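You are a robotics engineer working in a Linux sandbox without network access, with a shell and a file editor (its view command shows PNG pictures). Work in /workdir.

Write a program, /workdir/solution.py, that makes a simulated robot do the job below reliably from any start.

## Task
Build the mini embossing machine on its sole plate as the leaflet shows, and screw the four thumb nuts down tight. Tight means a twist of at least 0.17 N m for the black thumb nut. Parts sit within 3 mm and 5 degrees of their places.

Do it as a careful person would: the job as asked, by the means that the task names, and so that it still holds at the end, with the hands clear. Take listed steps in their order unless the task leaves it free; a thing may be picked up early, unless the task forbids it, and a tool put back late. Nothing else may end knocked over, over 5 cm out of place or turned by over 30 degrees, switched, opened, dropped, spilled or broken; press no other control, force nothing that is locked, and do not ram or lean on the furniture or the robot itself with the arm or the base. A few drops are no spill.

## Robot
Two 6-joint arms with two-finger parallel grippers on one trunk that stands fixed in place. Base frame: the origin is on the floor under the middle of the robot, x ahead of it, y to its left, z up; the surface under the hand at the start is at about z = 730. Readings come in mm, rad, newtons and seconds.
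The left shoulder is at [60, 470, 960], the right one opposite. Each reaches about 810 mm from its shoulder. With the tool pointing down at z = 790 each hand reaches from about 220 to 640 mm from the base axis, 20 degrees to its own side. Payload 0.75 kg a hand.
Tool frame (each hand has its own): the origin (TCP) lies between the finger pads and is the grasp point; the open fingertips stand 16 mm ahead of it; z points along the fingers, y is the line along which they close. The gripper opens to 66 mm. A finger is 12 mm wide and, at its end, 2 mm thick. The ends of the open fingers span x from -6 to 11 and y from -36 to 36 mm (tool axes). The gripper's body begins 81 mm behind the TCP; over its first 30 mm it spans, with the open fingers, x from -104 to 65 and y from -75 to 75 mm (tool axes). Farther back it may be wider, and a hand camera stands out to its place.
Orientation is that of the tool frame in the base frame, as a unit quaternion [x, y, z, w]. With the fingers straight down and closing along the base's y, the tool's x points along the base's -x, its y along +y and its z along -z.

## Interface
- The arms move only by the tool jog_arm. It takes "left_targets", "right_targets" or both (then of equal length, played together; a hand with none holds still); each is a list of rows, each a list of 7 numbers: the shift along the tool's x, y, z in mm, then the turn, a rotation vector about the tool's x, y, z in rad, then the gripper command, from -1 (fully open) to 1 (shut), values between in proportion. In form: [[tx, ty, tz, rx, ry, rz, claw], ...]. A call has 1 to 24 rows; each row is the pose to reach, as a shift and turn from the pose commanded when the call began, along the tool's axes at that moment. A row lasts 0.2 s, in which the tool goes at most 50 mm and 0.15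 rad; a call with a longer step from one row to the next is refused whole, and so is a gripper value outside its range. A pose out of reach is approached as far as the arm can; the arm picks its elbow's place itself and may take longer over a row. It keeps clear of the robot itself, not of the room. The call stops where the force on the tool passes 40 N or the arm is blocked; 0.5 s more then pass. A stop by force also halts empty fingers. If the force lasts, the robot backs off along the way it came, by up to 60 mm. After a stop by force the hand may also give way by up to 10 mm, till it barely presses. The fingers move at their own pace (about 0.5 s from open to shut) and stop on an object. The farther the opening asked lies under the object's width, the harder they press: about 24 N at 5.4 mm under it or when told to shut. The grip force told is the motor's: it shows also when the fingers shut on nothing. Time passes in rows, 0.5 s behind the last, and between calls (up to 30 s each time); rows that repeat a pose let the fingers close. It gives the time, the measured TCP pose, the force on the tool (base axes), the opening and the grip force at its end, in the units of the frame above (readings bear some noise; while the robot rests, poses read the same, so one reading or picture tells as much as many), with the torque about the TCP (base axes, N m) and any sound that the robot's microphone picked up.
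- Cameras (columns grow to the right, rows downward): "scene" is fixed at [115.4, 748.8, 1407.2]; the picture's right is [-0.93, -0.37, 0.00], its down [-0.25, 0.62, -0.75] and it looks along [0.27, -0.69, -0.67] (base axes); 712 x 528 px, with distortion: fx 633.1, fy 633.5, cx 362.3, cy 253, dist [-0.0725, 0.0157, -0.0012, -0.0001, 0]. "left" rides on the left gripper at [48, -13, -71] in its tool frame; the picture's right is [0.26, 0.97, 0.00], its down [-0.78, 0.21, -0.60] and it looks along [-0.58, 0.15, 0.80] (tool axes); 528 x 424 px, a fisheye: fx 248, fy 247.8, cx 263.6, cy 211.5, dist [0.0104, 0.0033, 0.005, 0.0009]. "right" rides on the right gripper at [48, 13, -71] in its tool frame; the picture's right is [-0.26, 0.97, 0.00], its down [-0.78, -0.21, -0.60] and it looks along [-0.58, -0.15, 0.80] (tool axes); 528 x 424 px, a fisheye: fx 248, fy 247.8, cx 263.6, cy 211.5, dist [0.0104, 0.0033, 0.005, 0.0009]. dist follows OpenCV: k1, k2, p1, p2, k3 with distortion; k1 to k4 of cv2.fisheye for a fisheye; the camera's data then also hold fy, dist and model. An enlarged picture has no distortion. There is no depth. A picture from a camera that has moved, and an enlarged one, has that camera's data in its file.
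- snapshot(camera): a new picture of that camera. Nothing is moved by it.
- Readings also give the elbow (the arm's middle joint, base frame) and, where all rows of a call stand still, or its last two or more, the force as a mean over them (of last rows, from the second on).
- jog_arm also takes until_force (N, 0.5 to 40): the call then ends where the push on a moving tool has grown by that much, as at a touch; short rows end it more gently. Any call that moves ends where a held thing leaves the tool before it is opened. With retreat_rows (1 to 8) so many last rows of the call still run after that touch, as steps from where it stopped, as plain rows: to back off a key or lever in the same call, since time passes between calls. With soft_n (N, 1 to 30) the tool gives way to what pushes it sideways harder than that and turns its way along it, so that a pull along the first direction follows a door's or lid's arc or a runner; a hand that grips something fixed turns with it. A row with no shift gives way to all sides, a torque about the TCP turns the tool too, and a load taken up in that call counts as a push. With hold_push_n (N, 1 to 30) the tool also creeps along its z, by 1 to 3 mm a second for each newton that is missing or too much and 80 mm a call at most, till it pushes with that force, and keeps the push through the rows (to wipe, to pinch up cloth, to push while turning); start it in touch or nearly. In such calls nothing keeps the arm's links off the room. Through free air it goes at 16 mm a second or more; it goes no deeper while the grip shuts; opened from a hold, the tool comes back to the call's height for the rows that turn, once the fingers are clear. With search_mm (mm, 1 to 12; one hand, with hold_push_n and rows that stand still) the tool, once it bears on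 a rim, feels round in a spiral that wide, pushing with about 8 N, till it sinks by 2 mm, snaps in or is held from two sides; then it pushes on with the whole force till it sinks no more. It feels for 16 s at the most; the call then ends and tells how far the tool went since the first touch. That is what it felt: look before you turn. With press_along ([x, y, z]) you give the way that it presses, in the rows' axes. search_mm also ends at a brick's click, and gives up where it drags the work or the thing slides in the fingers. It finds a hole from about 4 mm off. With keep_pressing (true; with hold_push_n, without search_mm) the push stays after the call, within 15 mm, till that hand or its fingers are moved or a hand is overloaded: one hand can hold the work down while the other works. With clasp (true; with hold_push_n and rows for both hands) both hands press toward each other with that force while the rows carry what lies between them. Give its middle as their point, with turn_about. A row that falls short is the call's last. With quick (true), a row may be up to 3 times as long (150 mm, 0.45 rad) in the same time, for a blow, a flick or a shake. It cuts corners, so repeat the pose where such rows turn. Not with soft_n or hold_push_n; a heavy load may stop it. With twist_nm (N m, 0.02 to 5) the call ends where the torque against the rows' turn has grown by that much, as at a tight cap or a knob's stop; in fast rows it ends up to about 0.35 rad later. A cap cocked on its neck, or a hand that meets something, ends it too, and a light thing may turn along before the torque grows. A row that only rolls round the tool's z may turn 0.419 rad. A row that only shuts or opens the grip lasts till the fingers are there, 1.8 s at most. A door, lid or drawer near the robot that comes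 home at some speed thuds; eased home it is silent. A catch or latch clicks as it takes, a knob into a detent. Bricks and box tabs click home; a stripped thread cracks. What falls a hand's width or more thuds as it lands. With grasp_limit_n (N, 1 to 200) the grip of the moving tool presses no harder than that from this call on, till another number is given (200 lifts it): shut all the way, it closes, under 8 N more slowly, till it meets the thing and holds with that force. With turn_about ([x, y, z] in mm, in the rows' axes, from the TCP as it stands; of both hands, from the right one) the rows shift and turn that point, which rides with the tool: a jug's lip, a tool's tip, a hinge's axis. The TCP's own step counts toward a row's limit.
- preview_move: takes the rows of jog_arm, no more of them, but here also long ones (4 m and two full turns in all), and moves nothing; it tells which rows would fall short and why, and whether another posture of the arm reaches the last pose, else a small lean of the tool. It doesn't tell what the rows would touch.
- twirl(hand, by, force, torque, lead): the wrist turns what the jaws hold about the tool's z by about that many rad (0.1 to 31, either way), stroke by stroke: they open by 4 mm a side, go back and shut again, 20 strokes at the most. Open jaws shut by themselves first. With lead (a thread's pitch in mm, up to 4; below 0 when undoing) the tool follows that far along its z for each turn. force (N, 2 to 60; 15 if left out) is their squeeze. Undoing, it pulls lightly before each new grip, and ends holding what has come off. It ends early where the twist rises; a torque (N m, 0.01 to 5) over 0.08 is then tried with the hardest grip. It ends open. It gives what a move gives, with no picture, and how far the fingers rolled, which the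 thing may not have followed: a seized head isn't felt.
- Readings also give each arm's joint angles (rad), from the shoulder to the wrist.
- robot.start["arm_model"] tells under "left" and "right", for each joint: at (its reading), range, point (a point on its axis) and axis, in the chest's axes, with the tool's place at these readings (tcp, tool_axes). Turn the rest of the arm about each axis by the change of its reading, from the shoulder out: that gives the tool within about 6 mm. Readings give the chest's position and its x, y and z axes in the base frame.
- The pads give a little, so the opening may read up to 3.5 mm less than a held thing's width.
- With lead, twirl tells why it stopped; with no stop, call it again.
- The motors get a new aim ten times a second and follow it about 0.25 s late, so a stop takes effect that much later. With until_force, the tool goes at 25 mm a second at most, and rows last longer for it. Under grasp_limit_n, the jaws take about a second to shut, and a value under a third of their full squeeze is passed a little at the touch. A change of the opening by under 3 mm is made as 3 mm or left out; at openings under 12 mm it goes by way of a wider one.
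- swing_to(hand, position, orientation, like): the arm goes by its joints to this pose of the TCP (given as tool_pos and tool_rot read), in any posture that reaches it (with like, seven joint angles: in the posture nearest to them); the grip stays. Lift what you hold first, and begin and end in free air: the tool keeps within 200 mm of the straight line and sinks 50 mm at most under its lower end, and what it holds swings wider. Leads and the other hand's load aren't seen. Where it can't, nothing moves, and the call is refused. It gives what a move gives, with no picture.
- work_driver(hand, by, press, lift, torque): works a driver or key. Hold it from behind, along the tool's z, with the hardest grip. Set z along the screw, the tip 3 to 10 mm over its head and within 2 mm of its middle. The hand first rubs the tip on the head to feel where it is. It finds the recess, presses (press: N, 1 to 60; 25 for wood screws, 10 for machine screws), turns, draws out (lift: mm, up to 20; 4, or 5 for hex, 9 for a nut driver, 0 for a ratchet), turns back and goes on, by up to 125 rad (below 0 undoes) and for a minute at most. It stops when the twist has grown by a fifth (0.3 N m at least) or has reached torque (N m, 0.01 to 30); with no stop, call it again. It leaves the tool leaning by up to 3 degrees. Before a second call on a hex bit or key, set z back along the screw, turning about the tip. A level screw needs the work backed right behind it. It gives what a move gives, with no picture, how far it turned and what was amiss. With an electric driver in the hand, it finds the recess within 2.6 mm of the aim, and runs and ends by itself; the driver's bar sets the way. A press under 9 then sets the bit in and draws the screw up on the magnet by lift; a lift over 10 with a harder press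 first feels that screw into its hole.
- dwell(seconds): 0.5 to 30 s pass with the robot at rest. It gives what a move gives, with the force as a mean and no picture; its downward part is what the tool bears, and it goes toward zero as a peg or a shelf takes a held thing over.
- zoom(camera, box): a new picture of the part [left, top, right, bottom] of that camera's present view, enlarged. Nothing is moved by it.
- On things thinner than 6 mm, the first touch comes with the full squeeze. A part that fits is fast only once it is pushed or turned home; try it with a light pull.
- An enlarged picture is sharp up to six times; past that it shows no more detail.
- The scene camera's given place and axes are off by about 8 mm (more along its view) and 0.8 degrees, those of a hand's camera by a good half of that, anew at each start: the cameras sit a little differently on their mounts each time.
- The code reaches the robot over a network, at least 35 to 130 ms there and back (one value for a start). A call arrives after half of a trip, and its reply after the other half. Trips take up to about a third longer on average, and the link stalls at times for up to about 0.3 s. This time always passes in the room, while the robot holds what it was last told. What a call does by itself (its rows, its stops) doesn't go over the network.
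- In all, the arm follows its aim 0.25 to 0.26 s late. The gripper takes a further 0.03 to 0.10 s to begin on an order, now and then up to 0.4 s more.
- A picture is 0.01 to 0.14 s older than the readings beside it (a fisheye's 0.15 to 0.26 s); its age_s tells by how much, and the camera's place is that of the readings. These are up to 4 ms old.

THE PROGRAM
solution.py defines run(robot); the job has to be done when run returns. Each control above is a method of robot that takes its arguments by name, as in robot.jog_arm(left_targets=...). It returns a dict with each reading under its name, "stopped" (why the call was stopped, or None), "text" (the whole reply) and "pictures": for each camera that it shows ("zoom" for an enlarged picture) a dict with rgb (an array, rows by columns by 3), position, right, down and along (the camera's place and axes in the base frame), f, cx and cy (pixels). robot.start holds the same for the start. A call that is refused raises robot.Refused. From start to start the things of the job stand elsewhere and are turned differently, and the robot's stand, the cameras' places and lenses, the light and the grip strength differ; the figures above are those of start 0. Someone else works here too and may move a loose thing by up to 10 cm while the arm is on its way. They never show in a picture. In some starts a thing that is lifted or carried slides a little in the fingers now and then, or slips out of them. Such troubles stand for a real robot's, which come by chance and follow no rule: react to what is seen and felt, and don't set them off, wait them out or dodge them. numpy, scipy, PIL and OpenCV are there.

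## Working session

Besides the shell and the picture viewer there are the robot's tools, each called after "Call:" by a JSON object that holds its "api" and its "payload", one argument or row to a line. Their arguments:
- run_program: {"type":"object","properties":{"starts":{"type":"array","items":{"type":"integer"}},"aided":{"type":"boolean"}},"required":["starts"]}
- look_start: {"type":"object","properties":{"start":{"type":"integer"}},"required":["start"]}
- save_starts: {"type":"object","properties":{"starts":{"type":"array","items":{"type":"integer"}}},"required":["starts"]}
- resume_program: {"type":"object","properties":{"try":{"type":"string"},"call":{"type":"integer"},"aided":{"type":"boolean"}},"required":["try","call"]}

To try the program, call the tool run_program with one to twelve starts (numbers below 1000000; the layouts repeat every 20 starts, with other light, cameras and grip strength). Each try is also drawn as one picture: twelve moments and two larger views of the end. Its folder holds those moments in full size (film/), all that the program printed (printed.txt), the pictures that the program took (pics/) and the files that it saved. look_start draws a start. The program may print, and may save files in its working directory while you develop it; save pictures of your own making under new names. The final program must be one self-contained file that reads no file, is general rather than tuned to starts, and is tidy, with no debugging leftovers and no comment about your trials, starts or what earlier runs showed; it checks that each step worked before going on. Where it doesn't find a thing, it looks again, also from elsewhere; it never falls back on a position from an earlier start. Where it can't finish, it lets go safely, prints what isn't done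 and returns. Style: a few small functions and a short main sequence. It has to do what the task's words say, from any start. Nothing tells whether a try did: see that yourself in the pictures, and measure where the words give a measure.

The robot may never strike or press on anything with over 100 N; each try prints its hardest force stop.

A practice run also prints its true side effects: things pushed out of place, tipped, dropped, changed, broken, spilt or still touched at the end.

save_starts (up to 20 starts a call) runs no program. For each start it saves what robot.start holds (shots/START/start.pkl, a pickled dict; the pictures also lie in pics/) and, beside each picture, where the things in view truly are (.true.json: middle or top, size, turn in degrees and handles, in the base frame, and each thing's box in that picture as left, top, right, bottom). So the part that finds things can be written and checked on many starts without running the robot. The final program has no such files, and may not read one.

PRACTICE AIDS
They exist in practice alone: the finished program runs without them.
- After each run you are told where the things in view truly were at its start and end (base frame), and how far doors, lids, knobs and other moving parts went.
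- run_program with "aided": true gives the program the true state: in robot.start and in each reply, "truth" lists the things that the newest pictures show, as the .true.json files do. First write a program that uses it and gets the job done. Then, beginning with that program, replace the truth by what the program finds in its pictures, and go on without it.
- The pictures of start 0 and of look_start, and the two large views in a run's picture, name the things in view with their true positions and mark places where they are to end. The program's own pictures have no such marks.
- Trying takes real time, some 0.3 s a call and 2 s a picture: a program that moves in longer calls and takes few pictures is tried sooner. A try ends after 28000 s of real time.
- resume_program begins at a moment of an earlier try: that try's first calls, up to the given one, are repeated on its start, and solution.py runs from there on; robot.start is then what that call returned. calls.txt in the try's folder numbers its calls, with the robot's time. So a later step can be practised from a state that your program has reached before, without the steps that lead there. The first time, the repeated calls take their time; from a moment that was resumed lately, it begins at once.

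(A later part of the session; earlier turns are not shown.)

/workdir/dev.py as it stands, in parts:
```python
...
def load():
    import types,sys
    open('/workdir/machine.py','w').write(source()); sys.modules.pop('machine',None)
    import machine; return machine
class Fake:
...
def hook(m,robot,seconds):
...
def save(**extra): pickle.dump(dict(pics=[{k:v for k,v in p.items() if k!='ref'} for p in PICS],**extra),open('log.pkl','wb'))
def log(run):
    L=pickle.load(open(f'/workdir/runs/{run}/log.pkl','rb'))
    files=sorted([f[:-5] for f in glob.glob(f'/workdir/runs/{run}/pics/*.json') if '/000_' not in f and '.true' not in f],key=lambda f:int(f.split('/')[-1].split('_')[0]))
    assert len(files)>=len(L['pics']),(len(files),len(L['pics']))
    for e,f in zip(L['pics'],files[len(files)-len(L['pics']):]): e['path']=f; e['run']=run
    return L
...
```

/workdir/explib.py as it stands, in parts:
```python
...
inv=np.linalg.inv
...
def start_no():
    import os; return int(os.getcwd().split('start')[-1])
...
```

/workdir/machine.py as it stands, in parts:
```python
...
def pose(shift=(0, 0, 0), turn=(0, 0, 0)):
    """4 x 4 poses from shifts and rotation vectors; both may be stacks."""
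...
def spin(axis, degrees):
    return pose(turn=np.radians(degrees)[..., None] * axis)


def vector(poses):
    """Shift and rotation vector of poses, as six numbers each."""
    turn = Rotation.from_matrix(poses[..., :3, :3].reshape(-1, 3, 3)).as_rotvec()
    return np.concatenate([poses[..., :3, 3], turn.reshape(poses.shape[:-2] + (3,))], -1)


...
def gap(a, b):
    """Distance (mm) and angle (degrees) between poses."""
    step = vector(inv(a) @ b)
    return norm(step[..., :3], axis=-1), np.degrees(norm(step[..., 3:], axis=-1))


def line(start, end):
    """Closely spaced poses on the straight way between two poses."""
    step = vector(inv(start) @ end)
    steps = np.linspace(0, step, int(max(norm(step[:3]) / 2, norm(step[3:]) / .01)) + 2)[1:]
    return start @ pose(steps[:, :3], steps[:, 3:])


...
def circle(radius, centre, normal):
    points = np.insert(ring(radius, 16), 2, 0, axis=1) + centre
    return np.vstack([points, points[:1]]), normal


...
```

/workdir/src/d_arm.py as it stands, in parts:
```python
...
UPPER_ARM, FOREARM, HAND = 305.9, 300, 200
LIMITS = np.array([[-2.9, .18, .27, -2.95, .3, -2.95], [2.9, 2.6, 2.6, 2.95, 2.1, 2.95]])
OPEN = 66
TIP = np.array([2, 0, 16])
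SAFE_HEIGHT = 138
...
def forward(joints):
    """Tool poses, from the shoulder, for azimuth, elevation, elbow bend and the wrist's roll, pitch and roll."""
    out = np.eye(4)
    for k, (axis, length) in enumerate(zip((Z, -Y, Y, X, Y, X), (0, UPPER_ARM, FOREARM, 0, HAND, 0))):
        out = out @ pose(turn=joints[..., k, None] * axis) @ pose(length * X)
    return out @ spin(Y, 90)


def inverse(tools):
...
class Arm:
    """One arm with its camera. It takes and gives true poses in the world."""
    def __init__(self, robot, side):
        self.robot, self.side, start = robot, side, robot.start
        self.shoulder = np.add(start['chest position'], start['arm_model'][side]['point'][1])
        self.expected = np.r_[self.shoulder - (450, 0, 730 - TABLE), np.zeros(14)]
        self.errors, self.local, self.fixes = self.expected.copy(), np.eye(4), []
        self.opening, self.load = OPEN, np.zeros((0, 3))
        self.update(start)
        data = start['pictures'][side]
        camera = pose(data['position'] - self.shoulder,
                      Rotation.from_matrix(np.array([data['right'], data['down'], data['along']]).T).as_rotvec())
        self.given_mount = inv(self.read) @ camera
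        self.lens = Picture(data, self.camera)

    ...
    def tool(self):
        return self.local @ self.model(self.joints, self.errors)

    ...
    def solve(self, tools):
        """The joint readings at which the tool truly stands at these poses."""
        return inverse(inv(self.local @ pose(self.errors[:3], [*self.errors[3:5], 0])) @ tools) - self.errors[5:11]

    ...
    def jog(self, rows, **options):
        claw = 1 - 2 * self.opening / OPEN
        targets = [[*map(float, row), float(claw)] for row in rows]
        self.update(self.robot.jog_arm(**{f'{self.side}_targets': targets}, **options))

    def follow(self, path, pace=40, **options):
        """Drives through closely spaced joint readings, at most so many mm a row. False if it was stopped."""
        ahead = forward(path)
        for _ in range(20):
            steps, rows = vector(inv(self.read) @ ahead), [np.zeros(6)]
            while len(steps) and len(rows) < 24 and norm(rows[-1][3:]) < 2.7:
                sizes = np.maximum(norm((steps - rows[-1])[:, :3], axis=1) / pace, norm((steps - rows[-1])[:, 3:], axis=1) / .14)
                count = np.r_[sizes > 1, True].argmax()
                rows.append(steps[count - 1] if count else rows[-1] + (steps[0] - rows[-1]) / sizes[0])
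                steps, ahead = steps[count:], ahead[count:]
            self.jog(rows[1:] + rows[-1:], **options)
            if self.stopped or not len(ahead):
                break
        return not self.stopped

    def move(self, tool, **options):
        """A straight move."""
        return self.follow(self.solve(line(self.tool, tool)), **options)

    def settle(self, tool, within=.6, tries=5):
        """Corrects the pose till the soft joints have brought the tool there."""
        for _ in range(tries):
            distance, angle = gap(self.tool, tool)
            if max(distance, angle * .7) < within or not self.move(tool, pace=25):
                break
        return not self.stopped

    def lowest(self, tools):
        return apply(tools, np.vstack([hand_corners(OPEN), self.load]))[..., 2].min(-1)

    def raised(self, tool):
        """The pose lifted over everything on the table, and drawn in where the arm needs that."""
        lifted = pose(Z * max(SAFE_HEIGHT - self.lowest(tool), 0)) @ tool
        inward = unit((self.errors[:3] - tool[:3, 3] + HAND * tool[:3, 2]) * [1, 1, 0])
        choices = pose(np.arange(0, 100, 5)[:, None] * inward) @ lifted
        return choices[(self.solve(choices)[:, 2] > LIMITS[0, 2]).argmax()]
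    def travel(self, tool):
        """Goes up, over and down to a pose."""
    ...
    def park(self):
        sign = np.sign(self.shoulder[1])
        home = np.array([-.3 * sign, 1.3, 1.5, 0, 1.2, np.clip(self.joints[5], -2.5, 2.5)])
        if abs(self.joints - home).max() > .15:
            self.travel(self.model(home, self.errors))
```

```bash
cd /workdir && cat > t21.py <<'EOF'
import pickle,numpy as np,cv2,dev
try:
    import matplotlib; matplotlib.use('Agg'); import matplotlib.pyplot as plt
except Exception as e: print('no mpl'); plt=None
D=pickle.load(open('runs/013_start0/log.pkl','rb'))['D']
for k in (1,):
    d=[x for x in D if x['k']==k]; c=np.array([x['c'] for x in d]); q=np.array([x['q'] for x in d])
    W,H=1500,170; im=np.full((6*H,W,3),255,np.uint8)
    for j in range(6):
        s=2200/(1 if j<3 else 2); X=(np.arange(len(d))*7.5).astype(int)
        base=np.where(np.arange(len(d))<157,c[0,j],c[157,j])
        cv2.line(im,(0,j*H+H//2),(W,j*H+H//2),(200,200,200))
        for arr,col,sc in((c[:,j]-base,(255,180,180),s/3),(q[:,j]-base,(0,160,0),s/3),(c[:,j]-q[:,j],(0,0,255),s)):
            P=np.c_[X,j*H+H//2-arr*sc].astype(np.int32); cv2.polylines(im,[P],False,col,1,cv2.LINE_AA)
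            if col[2]==255:
                for p in P: cv2.circle(im,tuple(map(int,p)),2,col,-1)
    cv2.imwrite('tmp/m.png',im)
    for i in list(range(0,45))+list(range(97,125)): print(i,d[i]['tag'],round(d[i]['t'],1),np.round((c[i]-c[i-1])*1000).astype(int)[:3],np.round((q[i]-q[i-1])*1000,1)[:3],np.round((c[i]-q[i])*1000,1))
EOF
python3 t21.py
```

```text
no mpl
0 go 4.6 [-317 -554 -682] [-315.2 -525.9 -667.9] [-2.9 -7.3 -6.5 -7.6 -7.1 -2.9]
1 wait 5.3 [0 0 0] [-2.5 -2.4 -3.7] [-0.4 -4.9 -2.8 -8.9 -8.3 -0.3]
2 wait 6.1 [0 0 0] [-0.5  0.9  1.4] [  0.1  -5.8  -4.1 -10.   -5.4   0.9]
3 wait 6.9 [0 0 0] [-0.  -0.4 -0.7] [  0.2  -5.4  -3.5 -10.   -5.7   0.9]
4 wait 7.7 [0 0 0] [-0.4  0.3  0.2] [ 0.5 -5.7 -3.7 -9.9 -5.8  1.2]
5 wait 8.4 [0 0 0] [-0.  -0.5 -0.6] [ 0.6 -5.2 -3.1 -9.9 -5.9  1.2]
6 wait 9.2 [0 0 0] [-0.  -0.4 -0.7] [ 0.6 -4.9 -2.4 -9.9 -6.3  1.2]
7 small 10.0 [3 3 3] [ 0.7 -0.3 -0.5] [ 2.9 -1.6  1.1 -4.  -0.4  6.4]
8 small 10.7 [3 3 3] [ 2.7 -0.3 -0.4] [ 3.1  1.7  4.5 -7.3  3.2  3.7]
9 small 11.5 [3 3 3] [2.5 0.8 2. ] [ 3.6  3.9  5.5 -6.7  3.8  7.9]
10 small 12.3 [3 3 3] [2.2 0.2 0.6] [ 4.5  6.7  7.8 -6.8  2.  10.3]
11 small 13.1 [3 3 3] [ 6.  -1.8 -0.1] [ 1.5 11.5 11.  -2.2  2.7  3.9]
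12 small 14.0 [3 3 3] [2.6 1.  3.6] [ 1.9 13.5 10.4 -3.7 -0.9  8.3]
13 small 14.8 [3 3 3] [ 1.2  1.4 11.3] [ 3.6 15.1  2.1 -6.9  7.7  8.3]
14 small 15.6 [3 3 3] [ 5.3 -1.3 -1.6] [ 1.4 19.4  6.7 -1.8 -0.6  7.2]
15 small 16.3 [3 3 3] [1.7 0.2 3.3] [ 2.7 22.2  6.4 -5.7  4.   8. ]
16 small 17.2 [3 3 3] [4.7 1.2 3.1] [ 1.  24.   6.3 -0.8  4.2  6.8]
17 small 18.0 [3 3 3] [ 1.  -0.7 -1.6] [ 3.  27.7 11.  -4.6 -6.4  7. ]
18 small 18.8 [3 3 3] [2.3 0.8 8.5] [ 3.6 29.9  5.5 -3.7  1.2  4.9]
19 small 19.5 [3 3 3] [ 5.1 -0.3 -1.8] [ 1.6 33.2 10.3  0.1  0.6  4.9]
20 small 20.3 [3 3 3] [0.7 2.  4.1] [ 3.8 34.1  9.1 -5.8  4.7  6.5]
21 small 21.1 [3 3 3] [4.1 5.3 6.1] [ 2.8 31.8  6.1 -2.2  4.6  8.3]
22 small 21.9 [3 3 3] [1.2 2.2 1.8] [ 4.5 32.6  7.3 -6.8  6.2  6.3]
23 small 22.7 [3 3 3] [4.9 8.2 9. ] [ 2.6 27.4  1.2 -4.3 10.4  7.7]
24 small 23.5 [3 3 3] [ 5.3  1.1 -0.2] [ 0.3 29.2  4.4 -3.8  2.9  7.2]
25 small 24.4 [3 3 3] [ 0.6 -0.7 -1.7] [ 2.7 33.   9.1 -3.3 -0.3  5.6]
26 small 25.3 [3 3 3] [4.8 3.7 4.1] [ 0.9 32.3  8.   1.7  5.3  5. ]
27 small 26.0 [-3 -3 -3] [-0.2  0.1  0.1] [-1.9 29.2  4.9 -4.7 -2.9  1. ]
28 small 26.9 [-3 -3 -3] [-2.1  1.8  2.2] [-2.8 24.4 -0.3 -8.5 -5.5 -2.9]
29 small 27.6 [-3 -3 -3] [-3.7  0.9  0.5] [ -2.1  20.4  -3.9 -10.2  -7.7  -3.3]
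30 small 28.4 [-3 -3 -3] [-3.4 -1.3 -6. ] [ -1.7  18.7  -0.9 -13.1 -11.2  -4.7]
31 small 29.2 [-3 -3 -3] [-2.1  1.1 -0.4] [ -2.6  14.7  -3.4 -11.8  -8.9  -0.1]
32 small 30.0 [-3 -3 -3] [-4.6 -1.5 -5.6] [ -1.   13.2  -0.8 -13.8  -6.3   2.5]
33 small 30.8 [-3 -3 -3] [-2.2  1.6  0.2] [ -1.8   8.6  -4.  -13.3  -5.6  -1.8]
34 small 31.5 [-3 -3 -3] [-2.9  0.5 -0.4] [ -1.9   5.2  -6.5 -13.7  -6.7   3.1]
35 small 32.3 [-3 -3 -3] [-3.1 -0.6 -5.6] [ -1.8   2.8  -4.  -13.8  -7.4   1.1]
36 small 33.1 [-3 -3 -3] [-3.5 -0.8 -7. ] [ -1.3   0.5  -0.  -15.8 -12.3  -4.8]
37 small 33.8 [-3 -3 -3] [-3.3 -0.5 -3.7] [ -1.   -2.    0.7 -14.4 -12.6   3.7]
38 small 34.7 [-3 -3 -3] [-2.1  0.8  1.7] [ -2.   -5.8  -4.  -13.8  -3.    0.9]
39 small 35.7 [-3 -3 -3] [-2.8 -1.3 -1.6] [ -2.2  -7.6  -5.3 -13.6  -7.5  -3.4]
40 small 36.4 [-3 -3 -3] [-3.5 -5.9 -7.1] [ -1.7  -4.7  -1.2 -12.8  -9.7   0.9]
41 small 37.4 [-3 -3 -3] [-2.3 -0.8 -1.2] [ -2.4  -6.9  -3.  -11.5 -10.3  -3.8]
42 small 38.2 [-3 -3 -3] [ -2.1 -10.6 -11.4] [ -3.3   0.7   5.4 -10.7 -16.   -1.2]
43 small 38.9 [-3 -3 -3] [-4.5  0.3 -0.1] [ -1.8  -2.6   2.4 -11.   -5.9  -0.1]
44 small 39.8 [-3 -3 -3] [-4.8 -0.9 -0.7] [  0.   -4.7   0.2 -15.5  -6.3  -0.7]
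97 rand 86.2 [-29  24 -73] [-24.5  21.6 -58.2] [ -1.3  33.4  -8.3 -10.   -5.    0.3]
98 wait 87.0 [0 0 0] [ 0.1  0.9 -0. ] [-1.4 32.5 -8.2 -9.4 -4.   0. ]
99 rand 88.3 [ 38 -65  49] [ 32.1 -27.   27.3] [  4.4  -5.5  13.1 -14.1  -0.3   9.5]
100 wait 89.1 [0 0 0] [0.1 0.6 2.2] [  4.2  -6.1  10.9 -14.2   1.3   9.7]
101 rand 90.5 [-60  46 -30] [-53.9   8.5  -9.6] [-1.6 31.  -9.  -6.1 -0.3 -0.6]
102 wait 91.2 [0 0 0] [ 0.4 -1.3 -5.4] [-2.  32.3 -3.7 -5.1 -2.4  0.4]
103 rand 92.6 [-15 -63  54] [-15.7 -19.3  51.9] [ -1.4 -11.5  -2.  -16.2   8.6  10.1]
104 wait 93.4 [0 0 0] [-0.3 -1.8 -1.3] [ -1.2  -9.7  -0.7 -14.8   6.5   9.8]
105 rand 94.8 [ 91  55 -25] [ 86.7   6.8 -26.6] [  3.1  39.    0.9 -11.7 -10.9   3.5]
106 wait 95.5 [0 0 0] [ 0.3  0.7 -0.8] [  2.8  38.3   1.7 -10.9 -10.5   2.9]
107 rand 96.9 [-53 -73  10] [-46.7 -31.7  -0.1] [-4.  -3.1 11.7 -6.4 -2.2  0.2]
108 wait 97.7 [0 0 0] [-0.1  0.4  1.6] [-3.9 -3.6 10.1 -6.4 -1.2  0.6]
109 rand 99.0 [-57  50 -20] [-58.7   8.3  -9. ] [ -2.3  37.7  -0.6 -13.4   0.2  -1.2]
110 wait 99.8 [0 0 0] [-0.2 -0.  -1.5] [ -2.1  37.7   0.9 -13.3  -1.3  -1.2]
111 rand 101.2 [ 66 -32  46] [63.9 -1.1 33.2] [ 0.4  6.6 13.3 -8.  -9.9 -2.2]
112 wait 102.0 [0 0 0] [0.2 0.1 0.6] [ 0.2  6.5 12.8 -8.1 -9.4 -2.3]
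113 rand 103.3 [-53  67 -19] [-49.6  40.3   1.5] [-3.6 33.3 -7.5 -6.6 -0.6  5.4]
114 wait 104.1 [0 0 0] [0.2 1.  0.1] [-3.7 32.3 -7.6 -6.   0.4  5. ]
115 rand 105.5 [  5 -89  21] [ -1.  -51.   11.1] [ 2.4 -5.2  1.9 -8.9 -2.4  0.9]
116 wait 106.2 [0 0 0] [ 0.6 -1.4 -0.4] [ 1.9 -3.8  2.3 -7.8 -3.8 -0. ]
117 rand 107.7 [ 10  -9 -25] [  9.3  -9.3 -20. ] [  2.5  -3.5  -2.8 -10.5  -7.4   0.5]
118 wait 108.5 [0 0 0] [-0.6 -0.1 -0.5] [  3.1  -3.4  -2.3 -12.2  -7.3   1.5]
119 rand 109.8 [-7 76 19] [-2.5 36.1  5.5] [ -1.5  36.4  11.3  -5.4 -11.8   9.7]
120 wait 110.6 [0 0 0] [0.4 2.1 3.3] [-1.9 34.3  8.  -4.4 -6.8  9.7]
121 rand 112.0 [ 82 -26 -26] [ 76.4  -1.2 -18.9] [  3.2   9.4   1.1 -11.8  -1.8   6.7]
122 wait 112.8 [0 0 0] [0.2 1.4 1.5] [  3.    8.1  -0.4 -11.1   0.2   6.5]
123 rand 114.2 [-8 56  9] [-5.5 29.4 -0.3] [ 0.4 34.2  8.4 -8.5 -0.3  2.3]
124 wait 114.9 [0 0 0] [-0.   0.6  1.2] [ 0.4 33.6  7.2 -8.3  0.1  4.3]
```

View /workdir/tmp/m.png

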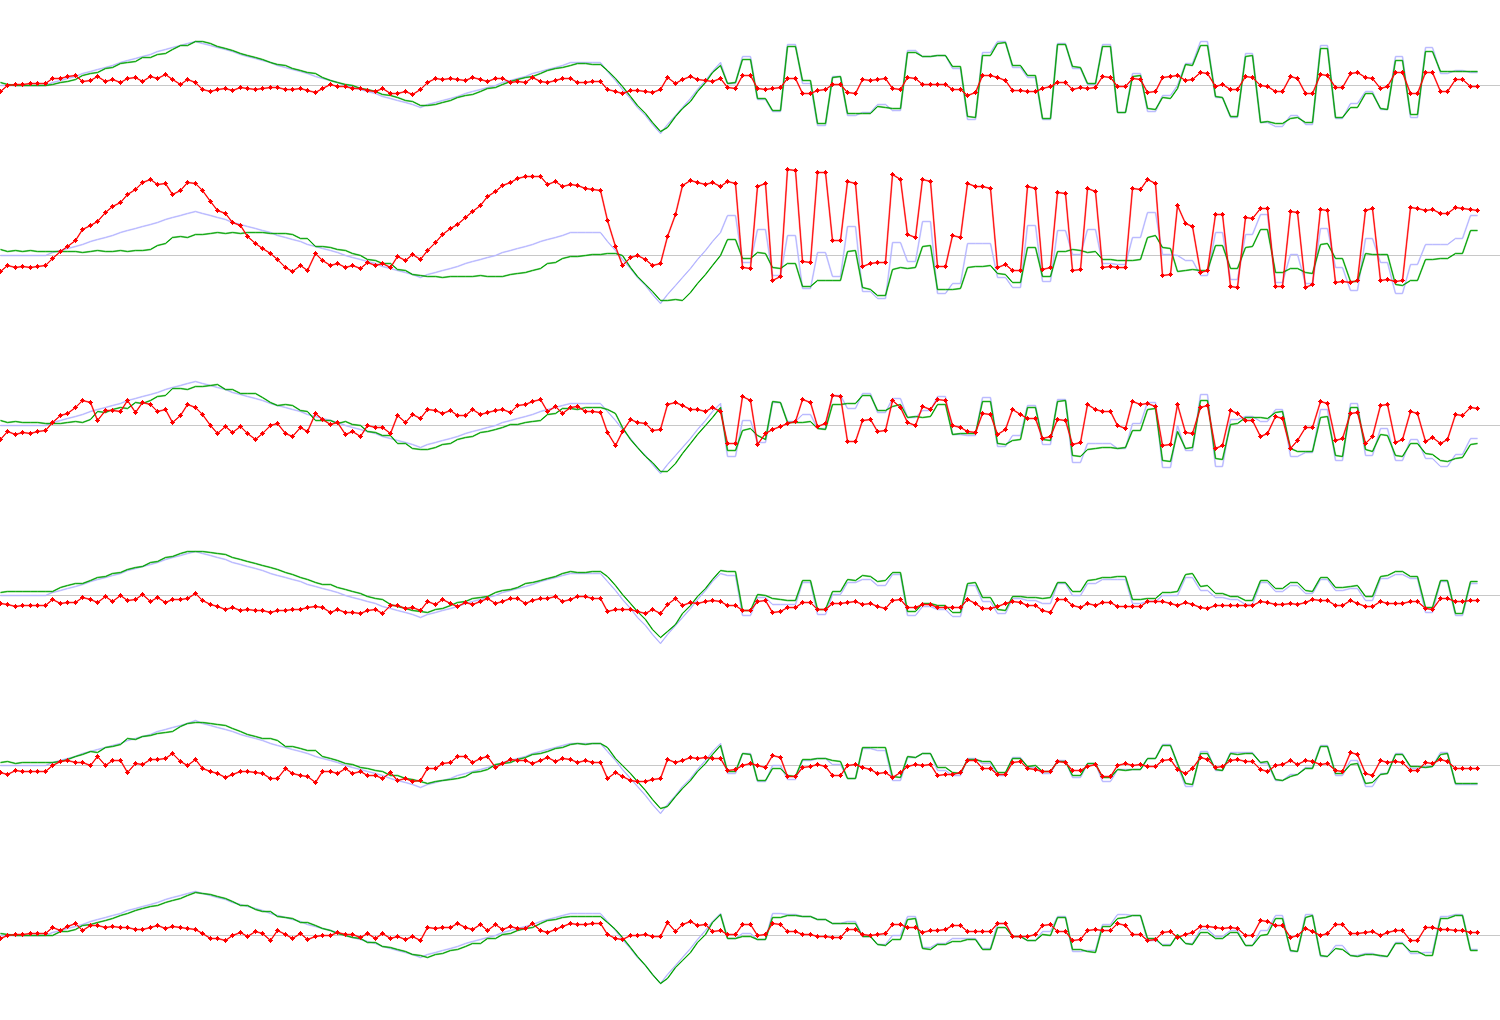

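```bash
cd /workdir && cat > t22.py <<'EOF'
import pickle,numpy as np,dev
m=dev.load()
def jac(q):
    T=m.forward(q); T2=m.forward(q+1e-5*np.eye(6)); return np.c_[(T2[:,:3,3]-T[:3,3])/1e-5/1000, m.vector(T2@np.linalg.inv(T))[:,3:]/1e-5]
for run in ('013_start0','013_start22'):
  D=pickle.load(open(f'runs/{run}/log.pkl','rb'))['D']
  print(run,[ (i//2,x['stopped']) for i,x in enumerate(D) if x['stopped']][:3])
  for k in (0,1):
    d=[x for x in D if x['k']==k]; c=np.array([x['c'] for x in d]); q=np.array([x['q'] for x in d]); o=(c-q)*1000; dq=np.diff(q,axis=0,prepend=q[:1])*1000
    tau=np.array([jac(x['q'])@np.r_[x['F'],x['M']] for x in d]); tag=np.array([x['tag'] for x in d]); I=np.arange(len(d))
    for name,sel in(('far',(I<157)&(I>95)),('near',I>157)):
        s=''
        for j in range(6):
            a=sel&(tag=='rand')&(dq[:,j]>8); b=sel&(tag=='rand')&(dq[:,j]<-8); A=np.c_[tau[sel,j],np.ones(sel.sum())]; w=np.linalg.lstsq(A,o[sel,j],rcond=None)[0]
            s+=f'| {o[b,j].mean():.1f}..{o[a,j].mean():.1f} ±{np.r_[o[b,j]-o[b,j].mean(),o[a,j]-o[a,j].mean()].std():.1f} k{w[0]:.1f}{w[1]:+.0f}~{(A@w-o[sel,j]).std():.1f} '
        print(k,name,s)
EOF
python3 t22.py
```

```text
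013_start0 []
0 far | -4.0..2.3 ±1.0 k-1.5-0~2.8 | -6.1..36.8 ±2.4 k-4.9+14~17.8 | -4.9..5.9 ±2.7 k-1.4+0~4.1 | 9.2..13.0 ±1.7 k-1.6+11~2.7 | -5.3..3.5 ±3.2 k-0.6-1~4.9 | -7.6..-0.4 ±1.8 k-65.4-4~2.6 
0 near | -4.2..2.1 ±2.0 k-1.9-2~3.4 | -12.1..22.4 ±1.4 k-6.9+5~11.0 | -7.8..6.4 ±2.3 k-2.4-2~3.1 | 6.6..13.5 ±2.7 k-0.6+10~3.7 | -2.6..5.6 ±2.0 k0.2+2~4.0 | -6.1..-1.9 ±3.5 k9.8-4~3.9 
1 far | -2.4..3.0 ±1.1 k-0.9+0~2.6 | -6.1..33.3 ±2.4 k-4.0+12~17.4 | -4.3..7.2 ±4.5 k-1.4+2~4.9 | -12.0..-6.5 ±1.7 k-3.1-9~2.9 | -6.6..1.0 ±3.4 k-0.5-3~4.7 | -0.5..7.7 ±2.7 k-55.5+3~3.8 
1 near | -1.9..4.6 ±1.2 k-2.7+1~3.0 | -13.2..19.8 ±1.2 k-6.8+3~10.6 | -7.9..6.6 ±2.5 k-2.4-1~2.8 | -9.1..-5.9 ±1.8 k-2.2-8~2.3 | -4.3..4.7 ±2.5 k-0.4+0~4.6 | 1.0..7.7 ±3.3 k-29.3+4~3.9 
013_start22 [(127, 'stopped in row 4 (right hand): the force on the tool passed its limit at 40 N (the readings are from after the stop); the commanded pose is now the measured one'), (127, 'stopped in row 4 (right hand): the force on the tool passed its limit at 40 N (the readings are from after the stop); the commanded pose is now the measured one')]
0 far | 0.6..5.5 ±3.4 k-1.0+3~4.1 | -11.4..32.1 ±3.7 k-3.8+10~19.7 | -16.2..-6.5 ±13.2 k-1.7-11~13.2 | 6.0..11.6 ±3.3 k-0.8+9~4.0 | -7.2..1.7 ±4.0 k-0.5-3~5.6 | -6.8..-2.9 ±3.0 k-23.2-5~3.4 
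0 near | 4.4..7.7 ±1.1 k-0.7+6~2.2 | -20.5..14.7 ±2.4 k-7.1-4~12.0 | -21.1..-5.9 ±2.9 k-2.4-14~3.1 | 16.1..21.6 ±2.0 k-2.4+19~3.4 | -11.9..-4.2 ±2.9 k-0.2-8~4.3 | -17.6..-13.4 ±3.0 k-11.7-15~3.3 
1 far | -17.6..-4.9 ±16.1 k-5.7-9~11.9 | -8.0..29.1 ±9.1 k-4.9+10~17.2 | -11.5..-1.1 ±10.5 k-1.1-7~11.1 | -20.0..-15.7 ±14.7 k-14.4-17~7.0 | -24.1..-23.1 ±19.6 k0.3-24~19.9 | 19.1..27.9 ±16.1 k-18.1+21~15.4 
1 near | -7.0..-5.3 ±2.8 k1.6-6~2.7 | -39.3..-7.1 ±3.1 k-7.4-26~10.4 | -19.8..-10.8 ±3.5 k-1.8-15~3.2 | -58.6..-56.6 ±6.4 k-8.9-56~6.1 | -29.5..-22.4 ±3.2 k-0.8-26~4.1 | 85.8..89.0 ±4.6 k-14.2+88~4.6 
```

```bash
cd /workdir && cat >> t22.py <<'EOF'
D=pickle.load(open(f'runs/013_start0/log.pkl','rb'))['D']; d=[x for x in D if x['k']==1]
for i in list(range(4,60,2))+list(range(97,117)):
    x=d[i]; print(i,x['tag'],((x['c']-x['q'])*1000).round(0)[:3],((x['q']-d[i-1]['q'])*1000).round(0)[:3],(jac(x['q'])@np.r_[x['F'],x['M']]).round(2),x['F'])
EOF
python3 t22.py | tail -48
```

```text
4 wait [ 1. -6. -4.] [-0.  0.  0.] [ 1.01 -0.49  2.73  0.05  2.31  0.01] [-9.6 -0.8  2.3]
6 wait [ 1. -5. -2.] [-0. -0. -1.] [-0.18 -0.12  2.32 -0.31  2.11  0.07] [-8.2 -2.8  2.8]
8 small [3. 2. 4.] [ 3. -0. -0.] [-0.62  0.68 -0.62 -0.33 -0.45 -0.03] [ 0.6 -1.1  0.5]
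10 small [4. 7. 8.] [2. 0. 1.] [-0.32  1.17 -1.68 -0.04 -1.1  -0.01] [3.8 0.6 0.6]
12 small [ 2. 13. 10.] [3. 1. 4.] [-0.63 -0.12 -0.99 -0.31 -1.18 -0.  ] [ 3.6 -0.1 -2. ]
14 small [ 1. 19.  7.] [ 5. -1. -2.] [-0.28 -0.65 -0.61 -0.24 -1.12 -0.04] [ 2.9  0.4 -3. ]
16 small [ 1. 24.  6.] [5. 1. 3.] [-0.93 -0.09 -2.79 -0.24 -2.67 -0.02] [10.6  1.7 -4. ]
18 small [ 4. 30.  5.] [2. 1. 8.] [-0.51  0.12 -4.86  0.25 -3.93 -0.05] [19.1  5.5 -5.1]
20 small [ 4. 34.  9.] [1. 2. 4.] [-0.73  0.16 -4.69  0.15 -4.17 -0.04] [17.2  4.9 -5.6]
22 small [ 5. 33.  7.] [1. 2. 2.] [-1.32  0.17 -4.88 -0.08 -4.27 -0.04] [18.3  4.1 -5.6]
24 small [ 0. 29.  4.] [ 5.  1. -0.] [-0.68 -1.38 -1.52 -0.34 -2.29 -0.05] [ 7.7  1.6 -6. ]
26 small [ 1. 32.  8.] [5. 4. 4.] [-1.55 -0.23 -3.87 -0.26 -3.66 -0.07] [15.1  2.7 -5.5]
28 small [-3. 24. -0.] [-2.  2.  2.] [-0.53 -1.41 -0.57 -0.05 -0.95  0.03] [ 5.7  1.  -3.8]
30 small [-2. 19. -1.] [-3. -1. -6.] [-0.01 -1.61  1.87 -0.17  0.98  0.04] [-3.5 -1.5 -1.7]
32 small [-1. 13. -1.] [-5. -2. -6.] [-0.18 -0.75  0.53 -0.06  0.29  0.02] [ 0.1 -0.5 -0.9]
34 small [-2.  5. -7.] [-3.  0. -0.] [ 0.65 -1.73  3.71 -0.18  2.43  0.05] [-10.8  -2.6  -0.1]
36 small [-1.  1. -0.] [-3. -1. -7.] [ 1.17 -1.56  4.53 -0.02  3.24  0.03] [-14.6  -2.7   1.2]
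38 small [-2. -6. -4.] [-2.  1.  2.] [ 0.76 -0.13  1.72  0.22  1.62  0.03] [-6.1 -0.5  2. ]
40 small [-2. -5. -1.] [-3. -6. -7.] [ 0.46 -1.17  3.85 -0.16  2.89  0.02] [-12.4  -3.2   1.6]
42 small [-3.  1.  5.] [ -2. -11. -11.] [ 0.5  -1.99  5.29 -0.25  3.69  0.02] [-16.7  -4.3   1.1]
44 small [ 0. -5.  0.] [-5. -1. -1.] [0.57 0.16 1.79 0.15 1.87 0.05] [-6.8 -0.9  3. ]
46 small [-1. -6. -4.] [-3. -1.  2.] [ 0.73 -0.93  4.11 -0.02  3.29  0.06] [-14.   -2.6   2.8]
48 small [-2. -6. -5.] [-3. -2. -1.] [ 0.76 -0.73  4.05  0.01  3.34  0.03] [-14.2  -2.5   3.3]
50 small [-3. -5. -1.] [-3. -2. -2.] [ 0.91 -1.01  4.33  0.11  3.44  0.03] [-15.   -2.2   2.9]
52 small [-4. -6. -4.] [-1. -1. -0.] [ 0.93 -1.6   4.62  0.13  3.42  0.02] [-15.   -2.    1.8]
54 small [-3. -2.  1.] [-4. -1. -0.] [ 0.95 -1.55  4.83  0.09  3.65  0.05] [-16.   -2.    2.3]
56 small [-2. -2.  3.] [-5. -1. -1.] [ 0.38 -1.24  4.73 -0.02  3.65  0.05] [-16.3  -3.    2.9]
58 small [3. 6. 7.] [ 1. -1.  3.] [ 0.13 -0.09  1.13 -0.16  0.68 -0.04] [-5.3 -1.   0.6]
97 rand [-1. 33. -8.] [-25.  22. -58.] [ 0.14 -3.2   1.54 -0.24 -0.04  0.05] [ 1.   0.5 -5.9]
98 wait [-1. 33. -8.] [ 0.  1. -0.] [-0.29 -2.65  1.28 -0.39  0.    0.03] [ 1.1 -0.4 -4.8]
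99 rand [ 4. -5. 13.] [ 32. -27.  27.] [-0.18  2.13 -1.94  0.21 -0.82  0.01] [2.9 0.7 2.8]
100 wait [ 4. -6. 11.] [0. 1. 2.] [-0.38  1.75 -1.56  0.1  -0.67  0.03] [2.3 0.1 2.3]
101 rand [-2. 31. -9.] [-54.   8. -10.] [ 0.38 -3.68  2.38 -0.27  0.17 -0.  ] [-2.6  0.1 -6.9]
102 wait [-2. 32. -4.] [ 0. -1. -5.] [ 0.17 -3.22  2.23 -0.32  0.26 -0.  ] [-2.8 -0.4 -5.9]
103 rand [ -1. -12.  -2.] [-16. -19.  52.] [ 0.22  2.17 -1.99  0.35 -0.63 -0.01] [3.6 1.4 3.2]
104 wait [ -1. -10.  -1.] [-0. -2. -1.] [ 0.22  1.31 -0.33  0.2   0.23  0.01] [-1.6  0.2  2.8]
105 rand [ 3. 39.  1.] [ 87.   7. -27.] [ 0.17 -3.55  2.12 -0.18  0.22 -0.04] [-1.2 -0.2 -6.4]
106 wait [ 3. 38.  2.] [ 0.  1. -1.] [-0.01 -2.92  0.45 -0.13 -0.81 -0.03] [ 4.5  1.3 -6.6]
107 rand [-4. -3. 12.] [-47. -32.  -0.] [0.46 0.67 0.4  0.06 0.41 0.02] [-3.8  0.   1.8]
108 wait [-4. -4. 10.] [-0.  0.  2.] [ 0.21  0.59  0.92 -0.09  0.83  0.02] [-5.5 -1.1  2.3]
109 rand [-2. 38. -1.] [-59.   8.  -9.] [ 0.2  -3.7   2.06 -0.04 -0.37  0.05] [-2.3  0.2 -7.8]
110 wait [-2. 38.  1.] [-0. -0. -1.] [ 0.02 -2.91  1.47 -0.07 -0.46  0.1 ] [-1.3  0.1 -6.4]
111 rand [ 0.  7. 13.] [64. -1. 33.] [-0.03  1.82 -2.43  0.21 -0.95  0.03] [6.8 1.9 2.1]
112 wait [ 0.  7. 13.] [0. 0. 1.] [-0.65  1.82 -2.12 -0.11 -0.69  0.  ] [5.9 0.2 2.5]
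113 rand [-4. 33. -8.] [-50.  40.   1.] [ 0.39 -2.78  0.64 -0.15 -0.61 -0.05] [ 3.3  1.4 -6.1]
114 wait [-4. 32. -8.] [0. 1. 0.] [ 0.22 -2.05  0.6  -0.16 -0.36 -0.07] [ 1.9  0.7 -4.4]
115 rand [ 2. -5.  2.] [ -1. -51.  11.] [ 0.73 -1.24  3.99 -0.17  2.45  0.05] [-14.3  -2.    1.6]
116 wait [ 2. -4.  2.] [ 1. -1. -0.] [ 0.19 -0.37  2.67 -0.23  1.9  -0.02] [-10.2  -2.3   2.4]
```

```bash
cd /workdir
python3 - <<'EOF'
p='/workdir/src/d_arm.py'; s=open(p).read()
a=s.index("    def follow("); b=s.index("    def lowest(")
s=s[:a]+'''    def follow(self, path, pace=40, **options):
        """Drives through closely spaced joint readings, at most so many mm a row. False if it was stopped.
        The command runs ahead of each joint by the play that the joint's friction leaves."""
        band = PLAY * [1, .3 + norm(self.read[:2, 3] - HAND * self.read[:2, 2]) / 750, 1, 1, 1, 1]
        plays = [self.play]
        for step in np.diff(path, axis=0, prepend=[self.joints]):
            plays.append(np.clip(plays[-1] + step * band / TAKE, -band * SHARE, band * SHARE))
        aim, ahead = forward(self.joints + self.play), forward(path + plays[1:])
        for _ in range(20):
            steps, rows = vector(inv(aim) @ ahead), [np.zeros(6)]
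            while len(steps) and len(rows) < 24 and norm(rows[-1][3:]) < 2.7:
                sizes = np.maximum(norm((steps - rows[-1])[:, :3], axis=1) / pace, norm((steps - rows[-1])[:, 3:], axis=1) / .14)
                count = np.r_[sizes > 1, True].argmax()
                rows.append(steps[count - 1] if count else rows[-1] + (steps[0] - rows[-1]) / sizes[0])
                steps, ahead = steps[count:], ahead[count:]
            self.jog(rows[1:] + rows[-1:] * HOLD, **options)
            aim = aim @ pose(rows[-1][:3], rows[-1][3:])
            if self.stopped or not len(ahead):
                break
        self.play = np.clip(inverse(aim) - self.joints, -band, band) * (not self.stopped)
        return not self.stopped

    def move(self, tool, **options):
        """A straight move."""
        return self.follow(self.solve(line(self.tool, tool)), **options)

    def settle(self, tool, within=.6, tries=5):
        """Corrects the pose till the soft joints have brought the tool there."""
        for _ in range(tries):
            distance, angle = gap(self.tool, tool)
            if max(distance, angle * .7) < within or not self.move(tool, pace=25):
                break
        return not self.stopped

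'''+s[b:]
s=s.replace("OPEN = 66\n","PLAY = np.array([3, 20, 6, 2.5, 4, 3.5]) / 1000\nTAKE, SHARE, HOLD = .002, .9, 1\nOPEN = 66\n")
s=s.replace("self.opening, self.load = OPEN, np.zeros((0, 3))","self.opening, self.load, self.play = OPEN, np.zeros((0, 3)), np.zeros(6)")
open(p,'w').write(s)
EOF
python3 dev.py; cat > solution.py <<'EOF'
import sys,os; os.environ['OPENBLAS_NUM_THREADS']='1'; sys.path.insert(0,'/workdir')
import dev,machine as m,numpy as np,time,cv2
from machine import *
from explib import start_no
def run(robot):
    robot=dev.hook(m,robot,900); t0=time.time(); D=[]
    try:
        a=Arm(robot,'right'); Arm(robot,'left').park(); P0=m.PLAY.copy()
        sets=[('none',1e-6,.002,.9,1),('nom',1,.002,.9,1),('.75',1,.002,.75,1),('hold3',1,.002,.9,3),('sh',np.array([.01,1,.01,.01,.01,.01]),.002,.9,1)]
        for name,k,m.TAKE,m.SHARE,m.HOLD in sets:
            m.PLAY=P0*k; rng=np.random.default_rng(start_no())
            for base in (pose([20,-46,190])@spin(Z,180)@spin(Y,180-25),pose([-60,-200,180])@spin(Z,230)@spin(Y,180)):
                a.travel(base)
                for i in range(7):
                    g=pose(rng.uniform(-1,1,3)*[6,6,18])@base; E=[]
                    for it in range(4):
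                        a.move(g,pace=25); E.append(a.tool[:3,3]-g[:3,3])
                    D.append((name,np.array(E)))
    finally:
        dev.save(D=D); print('real',round(time.time()-t0),'cpu',round(time.process_time()))
EOF
cat > t23.py <<'EOF'
import pickle,glob,sys,numpy as np,dev
D=sum([pickle.load(open(f,'rb'))['D'] for f in glob.glob(f'runs/{sys.argv[1]}_*/log.pkl')],[])
for n in dict.fromkeys(d[0] for d in D):
    E=np.array([d[1] for d in D if d[0]==n]); l=np.linalg.norm(E[...,:2],axis=-1)
    print(f'{n:8}',len(E),'lat rms',np.sqrt((l**2).mean(0)),'max',l.max(0),'z rms',np.sqrt((E[...,2]**2).mean(0)),'max',abs(E[...,2]).max(0),'P(<.6)',(np.minimum.accumulate(l,1)<.6).mean(0))
EOF
```

```text
(no output)
```

Call:
{"api": "run_program", "payload": {
  "starts": [0,22]
}}

```text
start 0: the program crashed; ended at 230 s after 185 calls; force stops 0; side effects: none; picture: runs/014_start0/film.png
truly, at the start (base frame, mm): teal bearing block middle [291.0, 74.0, 757.0], turned -5.0 degrees; teal bearing block middle [495.0, -109.0, 757.0], turned 16.0 degrees; cream bearing block middle [515.0, 108.0, 768.0], turned -50.0 degrees; cream bearing block middle [379.0, 214.0, 768.0], turned 155.0 degrees; orange bearing block middle [530.0, 201.0, 759.0], turned -26.0 degrees; orange bearing block middle [409.0, 311.0, 759.0], turned -7.0 degrees; plain steel roller middle [506.0, -245.0, 769.0], turned -90.0 degrees; roller with crank middle [435.0, -261.0, 780.0], turned -90.0 degrees; cream feed bed middle [537.0, 308.0, 762.0], turned -135.0 degrees; cream feed bed middle [372.0, 404.0, 754.0], turned 86.0 degrees; teal machine hood middle [315.0, -170.0, 768.0], turned -90.0 degrees; black thumb nut middle [342.0, -401.0, 740.0],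 turned 149.0 degrees; black thumb nut middle [410.0, -397.0, 740.0], turned 100.0 degrees; black thumb nut middle [394.0, -214.0, 757.0], turned -91.0 degrees; black thumb nut middle [338.0, -349.0, 757.0], turned 78.0 degrees; sole plate middle [415.0, 5.0, 802.0], turned -90.0 degrees
truly, at the end (base frame, mm): teal bearing block middle [291.0, 74.0, 757.0], turned -5.0 degrees; teal bearing block middle [495.0, -109.0, 757.0], turned 16.0 degrees; cream bearing block middle [515.0, 108.0, 768.0], turned -50.0 degrees; cream bearing block middle [379.0, 214.0, 768.0], turned 155.0 degrees; orange bearing block middle [530.0, 201.0, 759.0], turned -26.0 degrees; orange bearing block middle [409.0, 311.0, 759.0], turned -7.0 degrees; plain steel roller middle [506.0, -245.0, 769.0], turned -90.0 degrees; roller with crank middle [435.0, -261.0, 780.0], turned -90.0 degrees; cream feed bed middle [537.0, 308.0, 762.0], turned -135.0 degrees; cream feed bed middle [372.0, 404.0, 754.0], turned 86.0 degrees; teal machine hood middle [315.0, -170.0, 768.0], turned -90.0 degrees; black thumb nut middle [342.0, -401.0, 740.0], turned 149.0 degrees; black thumb nut middle [410.0, -397.0, 740.0], turned 100.0 degrees; black thumb nut middle [394.0, -214.0, 757.0], turned -91.0 degrees; black thumb nut middle [338.0, -349.0, 757.0], turned 78.0 degrees; sole plate middle [415.0, 5.0, 802.0], turned -90.0 degrees
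real 177 cpu 1
Traceback (most recent call last):
  File "solution.py", line 13, in run
    a.travel(base)
    ~~~~~~~~^^^^^^
  File "/workdir/machine.py", line 505, in travel
    if not (self.follow(path) and (gap(end, tool)[0] < 1 or self.move(tool, pace=30))):
            ~~~~~~~~~~~^^^^^^
  File "/workdir/machine.py", line 466, in follow
    self.jog(rows[1:] + rows[-1:] * HOLD, **options)
    ~~~~~~~~^^^^^^^^^^^^^^^^^^^^^^^^^^^^^^^^^^^^^^^^
  File "/workdir/machine.py", line 449, in jog
    self.update(self.robot.jog_arm(**{f'{self.side}_targets': targets}, **options))
                ~~~~~~~~~~~~~~~~~~^^^^^^^^^^^^^^^^^^^^^^^^^^^^^^^^^^^^^^^^^^^^^^^^
  File "/workdir/dev.py", line 19, in f
    s.n+=1; out=getattr(s.r,name)(**kw); s.t=out.get('time_s',s.t); s.last=out; return out
                ~~~~~~~~~~~~~~~~~^^^^^^
Refused: the rows must be a list of 1 to 24 entries

start 22: the program crashed; ended at 236 s after 185 calls; force stops 0; side effects: none; picture: runs/014_start22/film.png
truly, at the start (base frame, mm): teal bearing block middle [388.0, 131.0, 757.0], turned -18.0 degrees; teal bearing block middle [560.0, -80.0, 757.0], turned -91.0 degrees; cream bearing block middle [639.0, 50.0, 768.0], turned -167.0 degrees; cream bearing block middle [399.0, 308.0, 768.0], turned 61.0 degrees; orange bearing block middle [605.0, 365.0, 759.0], turned 96.0 degrees; orange bearing block middle [678.0, 248.0, 737.0], turned -1.0 degrees; plain steel roller middle [606.0, -245.0, 769.0], turned -90.0 degrees; roller with crank middle [535.0, -261.0, 780.0], turned -90.0 degrees; cream feed bed middle [526.0, 285.0, 762.0], turned -87.0 degrees; cream feed bed middle [499.0, 373.0, 762.0], turned 16.0 degrees; teal machine hood middle [415.0, -170.0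, 768.0], turned -90.0 degrees; black thumb nut middle [615.0, -333.0, 757.0], turned 158.0 degrees; black thumb nut middle [498.0, -341.0, 757.0], turned 176.0 degrees; black thumb nut middle [471.0, -385.0, 740.0], turned 115.0 degrees; black thumb nut middle [550.0, -364.0, 757.0], turned -74.0 degrees; embossing machine board middle [490.0, 5.0, 764.0], turned -90.0 degrees
truly, at the end (base frame, mm): teal bearing block middle [388.0, 131.0, 757.0], turned -18.0 degrees; teal bearing block middle [560.0, -80.0, 757.0], turned -91.0 degrees; cream bearing block middle [639.0, 50.0, 768.0], turned -167.0 degrees; cream bearing block middle [399.0, 308.0, 768.0], turned 61.0 degrees; orange bearing block middle [605.0, 365.0, 759.0], turned 96.0 degrees; orange bearing block middle [678.0, 248.0, 737.0], turned -1.0 degrees; plain steel roller middle [606.0, -245.0, 769.0], turned -90.0 degrees; roller with crank middle [535.0, -261.0, 780.0], turned -90.0 degrees; cream feed bed middle [526.0, 285.0, 762.0], turned -87.0 degrees; cream feed bed middle [499.0, 373.0, 762.0], turned 16.0 degrees; teal machine hood middle [415.0, -170.0, 768.0], turned -90.0 degrees; black thumb nut middle [615.0, -333.0, 757.0], turned 158.0 degrees; black thumb nut middle [498.0, -341.0, 757.0], turned 176.0 degrees; black thumb nut middle [471.0, -385.0, 740.0], turned 115.0 degrees; black thumb nut middle [550.0, -364.0, 757.0], turned -74.0 degrees; embossing machine board middle [490.0, 5.0, 764.0], turned -90.0 degrees
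real 180 cpu 1
Traceback (most recent call last):
  File "solution.py", line 13, in run
    a.travel(base)
    ~~~~~~~~^^^^^^
  File "/workdir/machine.py", line 505, in travel
    if not (self.follow(path) and (gap(end, tool)[0] < 1 or self.move(tool, pace=30))):
            ~~~~~~~~~~~^^^^^^
  File "/workdir/machine.py", line 466, in follow
    self.jog(rows[1:] + rows[-1:] * HOLD, **options)
    ~~~~~~~~^^^^^^^^^^^^^^^^^^^^^^^^^^^^^^^^^^^^^^^^
  File "/workdir/machine.py", line 449, in jog
    self.update(self.robot.jog_arm(**{f'{self.side}_targets': targets}, **options))
                ~~~~~~~~~~~~~~~~~~^^^^^^^^^^^^^^^^^^^^^^^^^^^^^^^^^^^^^^^^^^^^^^^^
  File "/workdir/dev.py", line 19, in f
    s.n+=1; out=getattr(s.r,name)(**kw); s.t=out.get('time_s',s.t); s.last=out; return out
                ~~~~~~~~~~~~~~~~~^^^^^^
Refused: the rows must be a list of 1 to 24 entries
```

```bash
cd /workdir && python3 t23.py 014
```

```text
none     28 lat rms [44.01 44.16 44.4  44.59] max [65.82 66.45 69.98 67.28] z rms [15.26 10.03 13.95 13.61] max [37.46 27.42 37.66 38.11] P(<.6) [0.   0.21 0.21 0.21]
nom      28 lat rms [43.77 43.92 44.1  43.99] max [67.04 67.18 68.47 66.85] z rms [ 9.94  9.68 14.27 11.56] max [27.06 34.59 30.51 25.23] P(<.6) [0.07 0.25 0.36 0.39]
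.75      28 lat rms [43.95 44.39 43.7  43.87] max [72.19 69.26 66.91 66.44] z rms [ 8.26 12.95 12.74 12.13] max [19.15 32.45 33.31 34.41] P(<.6) [0.14 0.25 0.32 0.39]
```

```bash
cd /workdir && sed -i 's/E=np.array(\[d\[1\] for d in D if d\[0\]==n\]);/E=np.array([d[1] for d in D if d[0]==n and abs(d[1][-1,:2]).max()<12]);/' t23.py && python3 t23.py 014; python3 - <<'EOF'
import dev,numpy as np
m=dev.load(); from machine import *
a=Arm(dev.Fake(0),'right')
for y in (180,220):
  for l in (-25,25,35):
    print(y,l,a.solve(pose([20,-46,190])@spin(Z,y)@spin(Y,180+l)))
EOF
```

```text
none     14 lat rms [2.29 0.83 1.08 1.65] max [3.87 1.47 1.69 2.84] z rms [5.91 2.3  1.75 1.89] max [12.18  5.71  3.46  2.67] P(<.6) [0.   0.43 0.43 0.43]
nom      14 lat rms [1.43 0.99 1.09 1.14] max [2.17 2.17 2.3  2.08] z rms [2.95 1.53 1.1  0.98] max [9.56 3.96 2.5  2.09] P(<.6) [0.14 0.5  0.71 0.79]
.75      14 lat rms [1.29 0.9  0.88 0.76] max [2.15 1.47 1.4  1.38] z rms [2.81 1.56 1.72 1.59] max [4.48 3.7  3.9  3.86] P(<.6) [0.29 0.5  0.64 0.79]
180 -25 [ 0.71  0.24  0.    0.33  2.12 -2.3 ]
180 25 [ 0.92  0.69  0.81 -0.37  1.2  -2.13]
180 35 [ 0.96  0.75  0.97 -0.58  1.04 -1.96]
220 -25 [ 0.79  0.23  0.    0.05  2.24 -3.03]
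220 25 [ 0.82  0.8   1.01 -0.06  0.93 -2.99]
220 35 [ 0.83  0.89  1.22 -0.12  0.64 -2.94]
```

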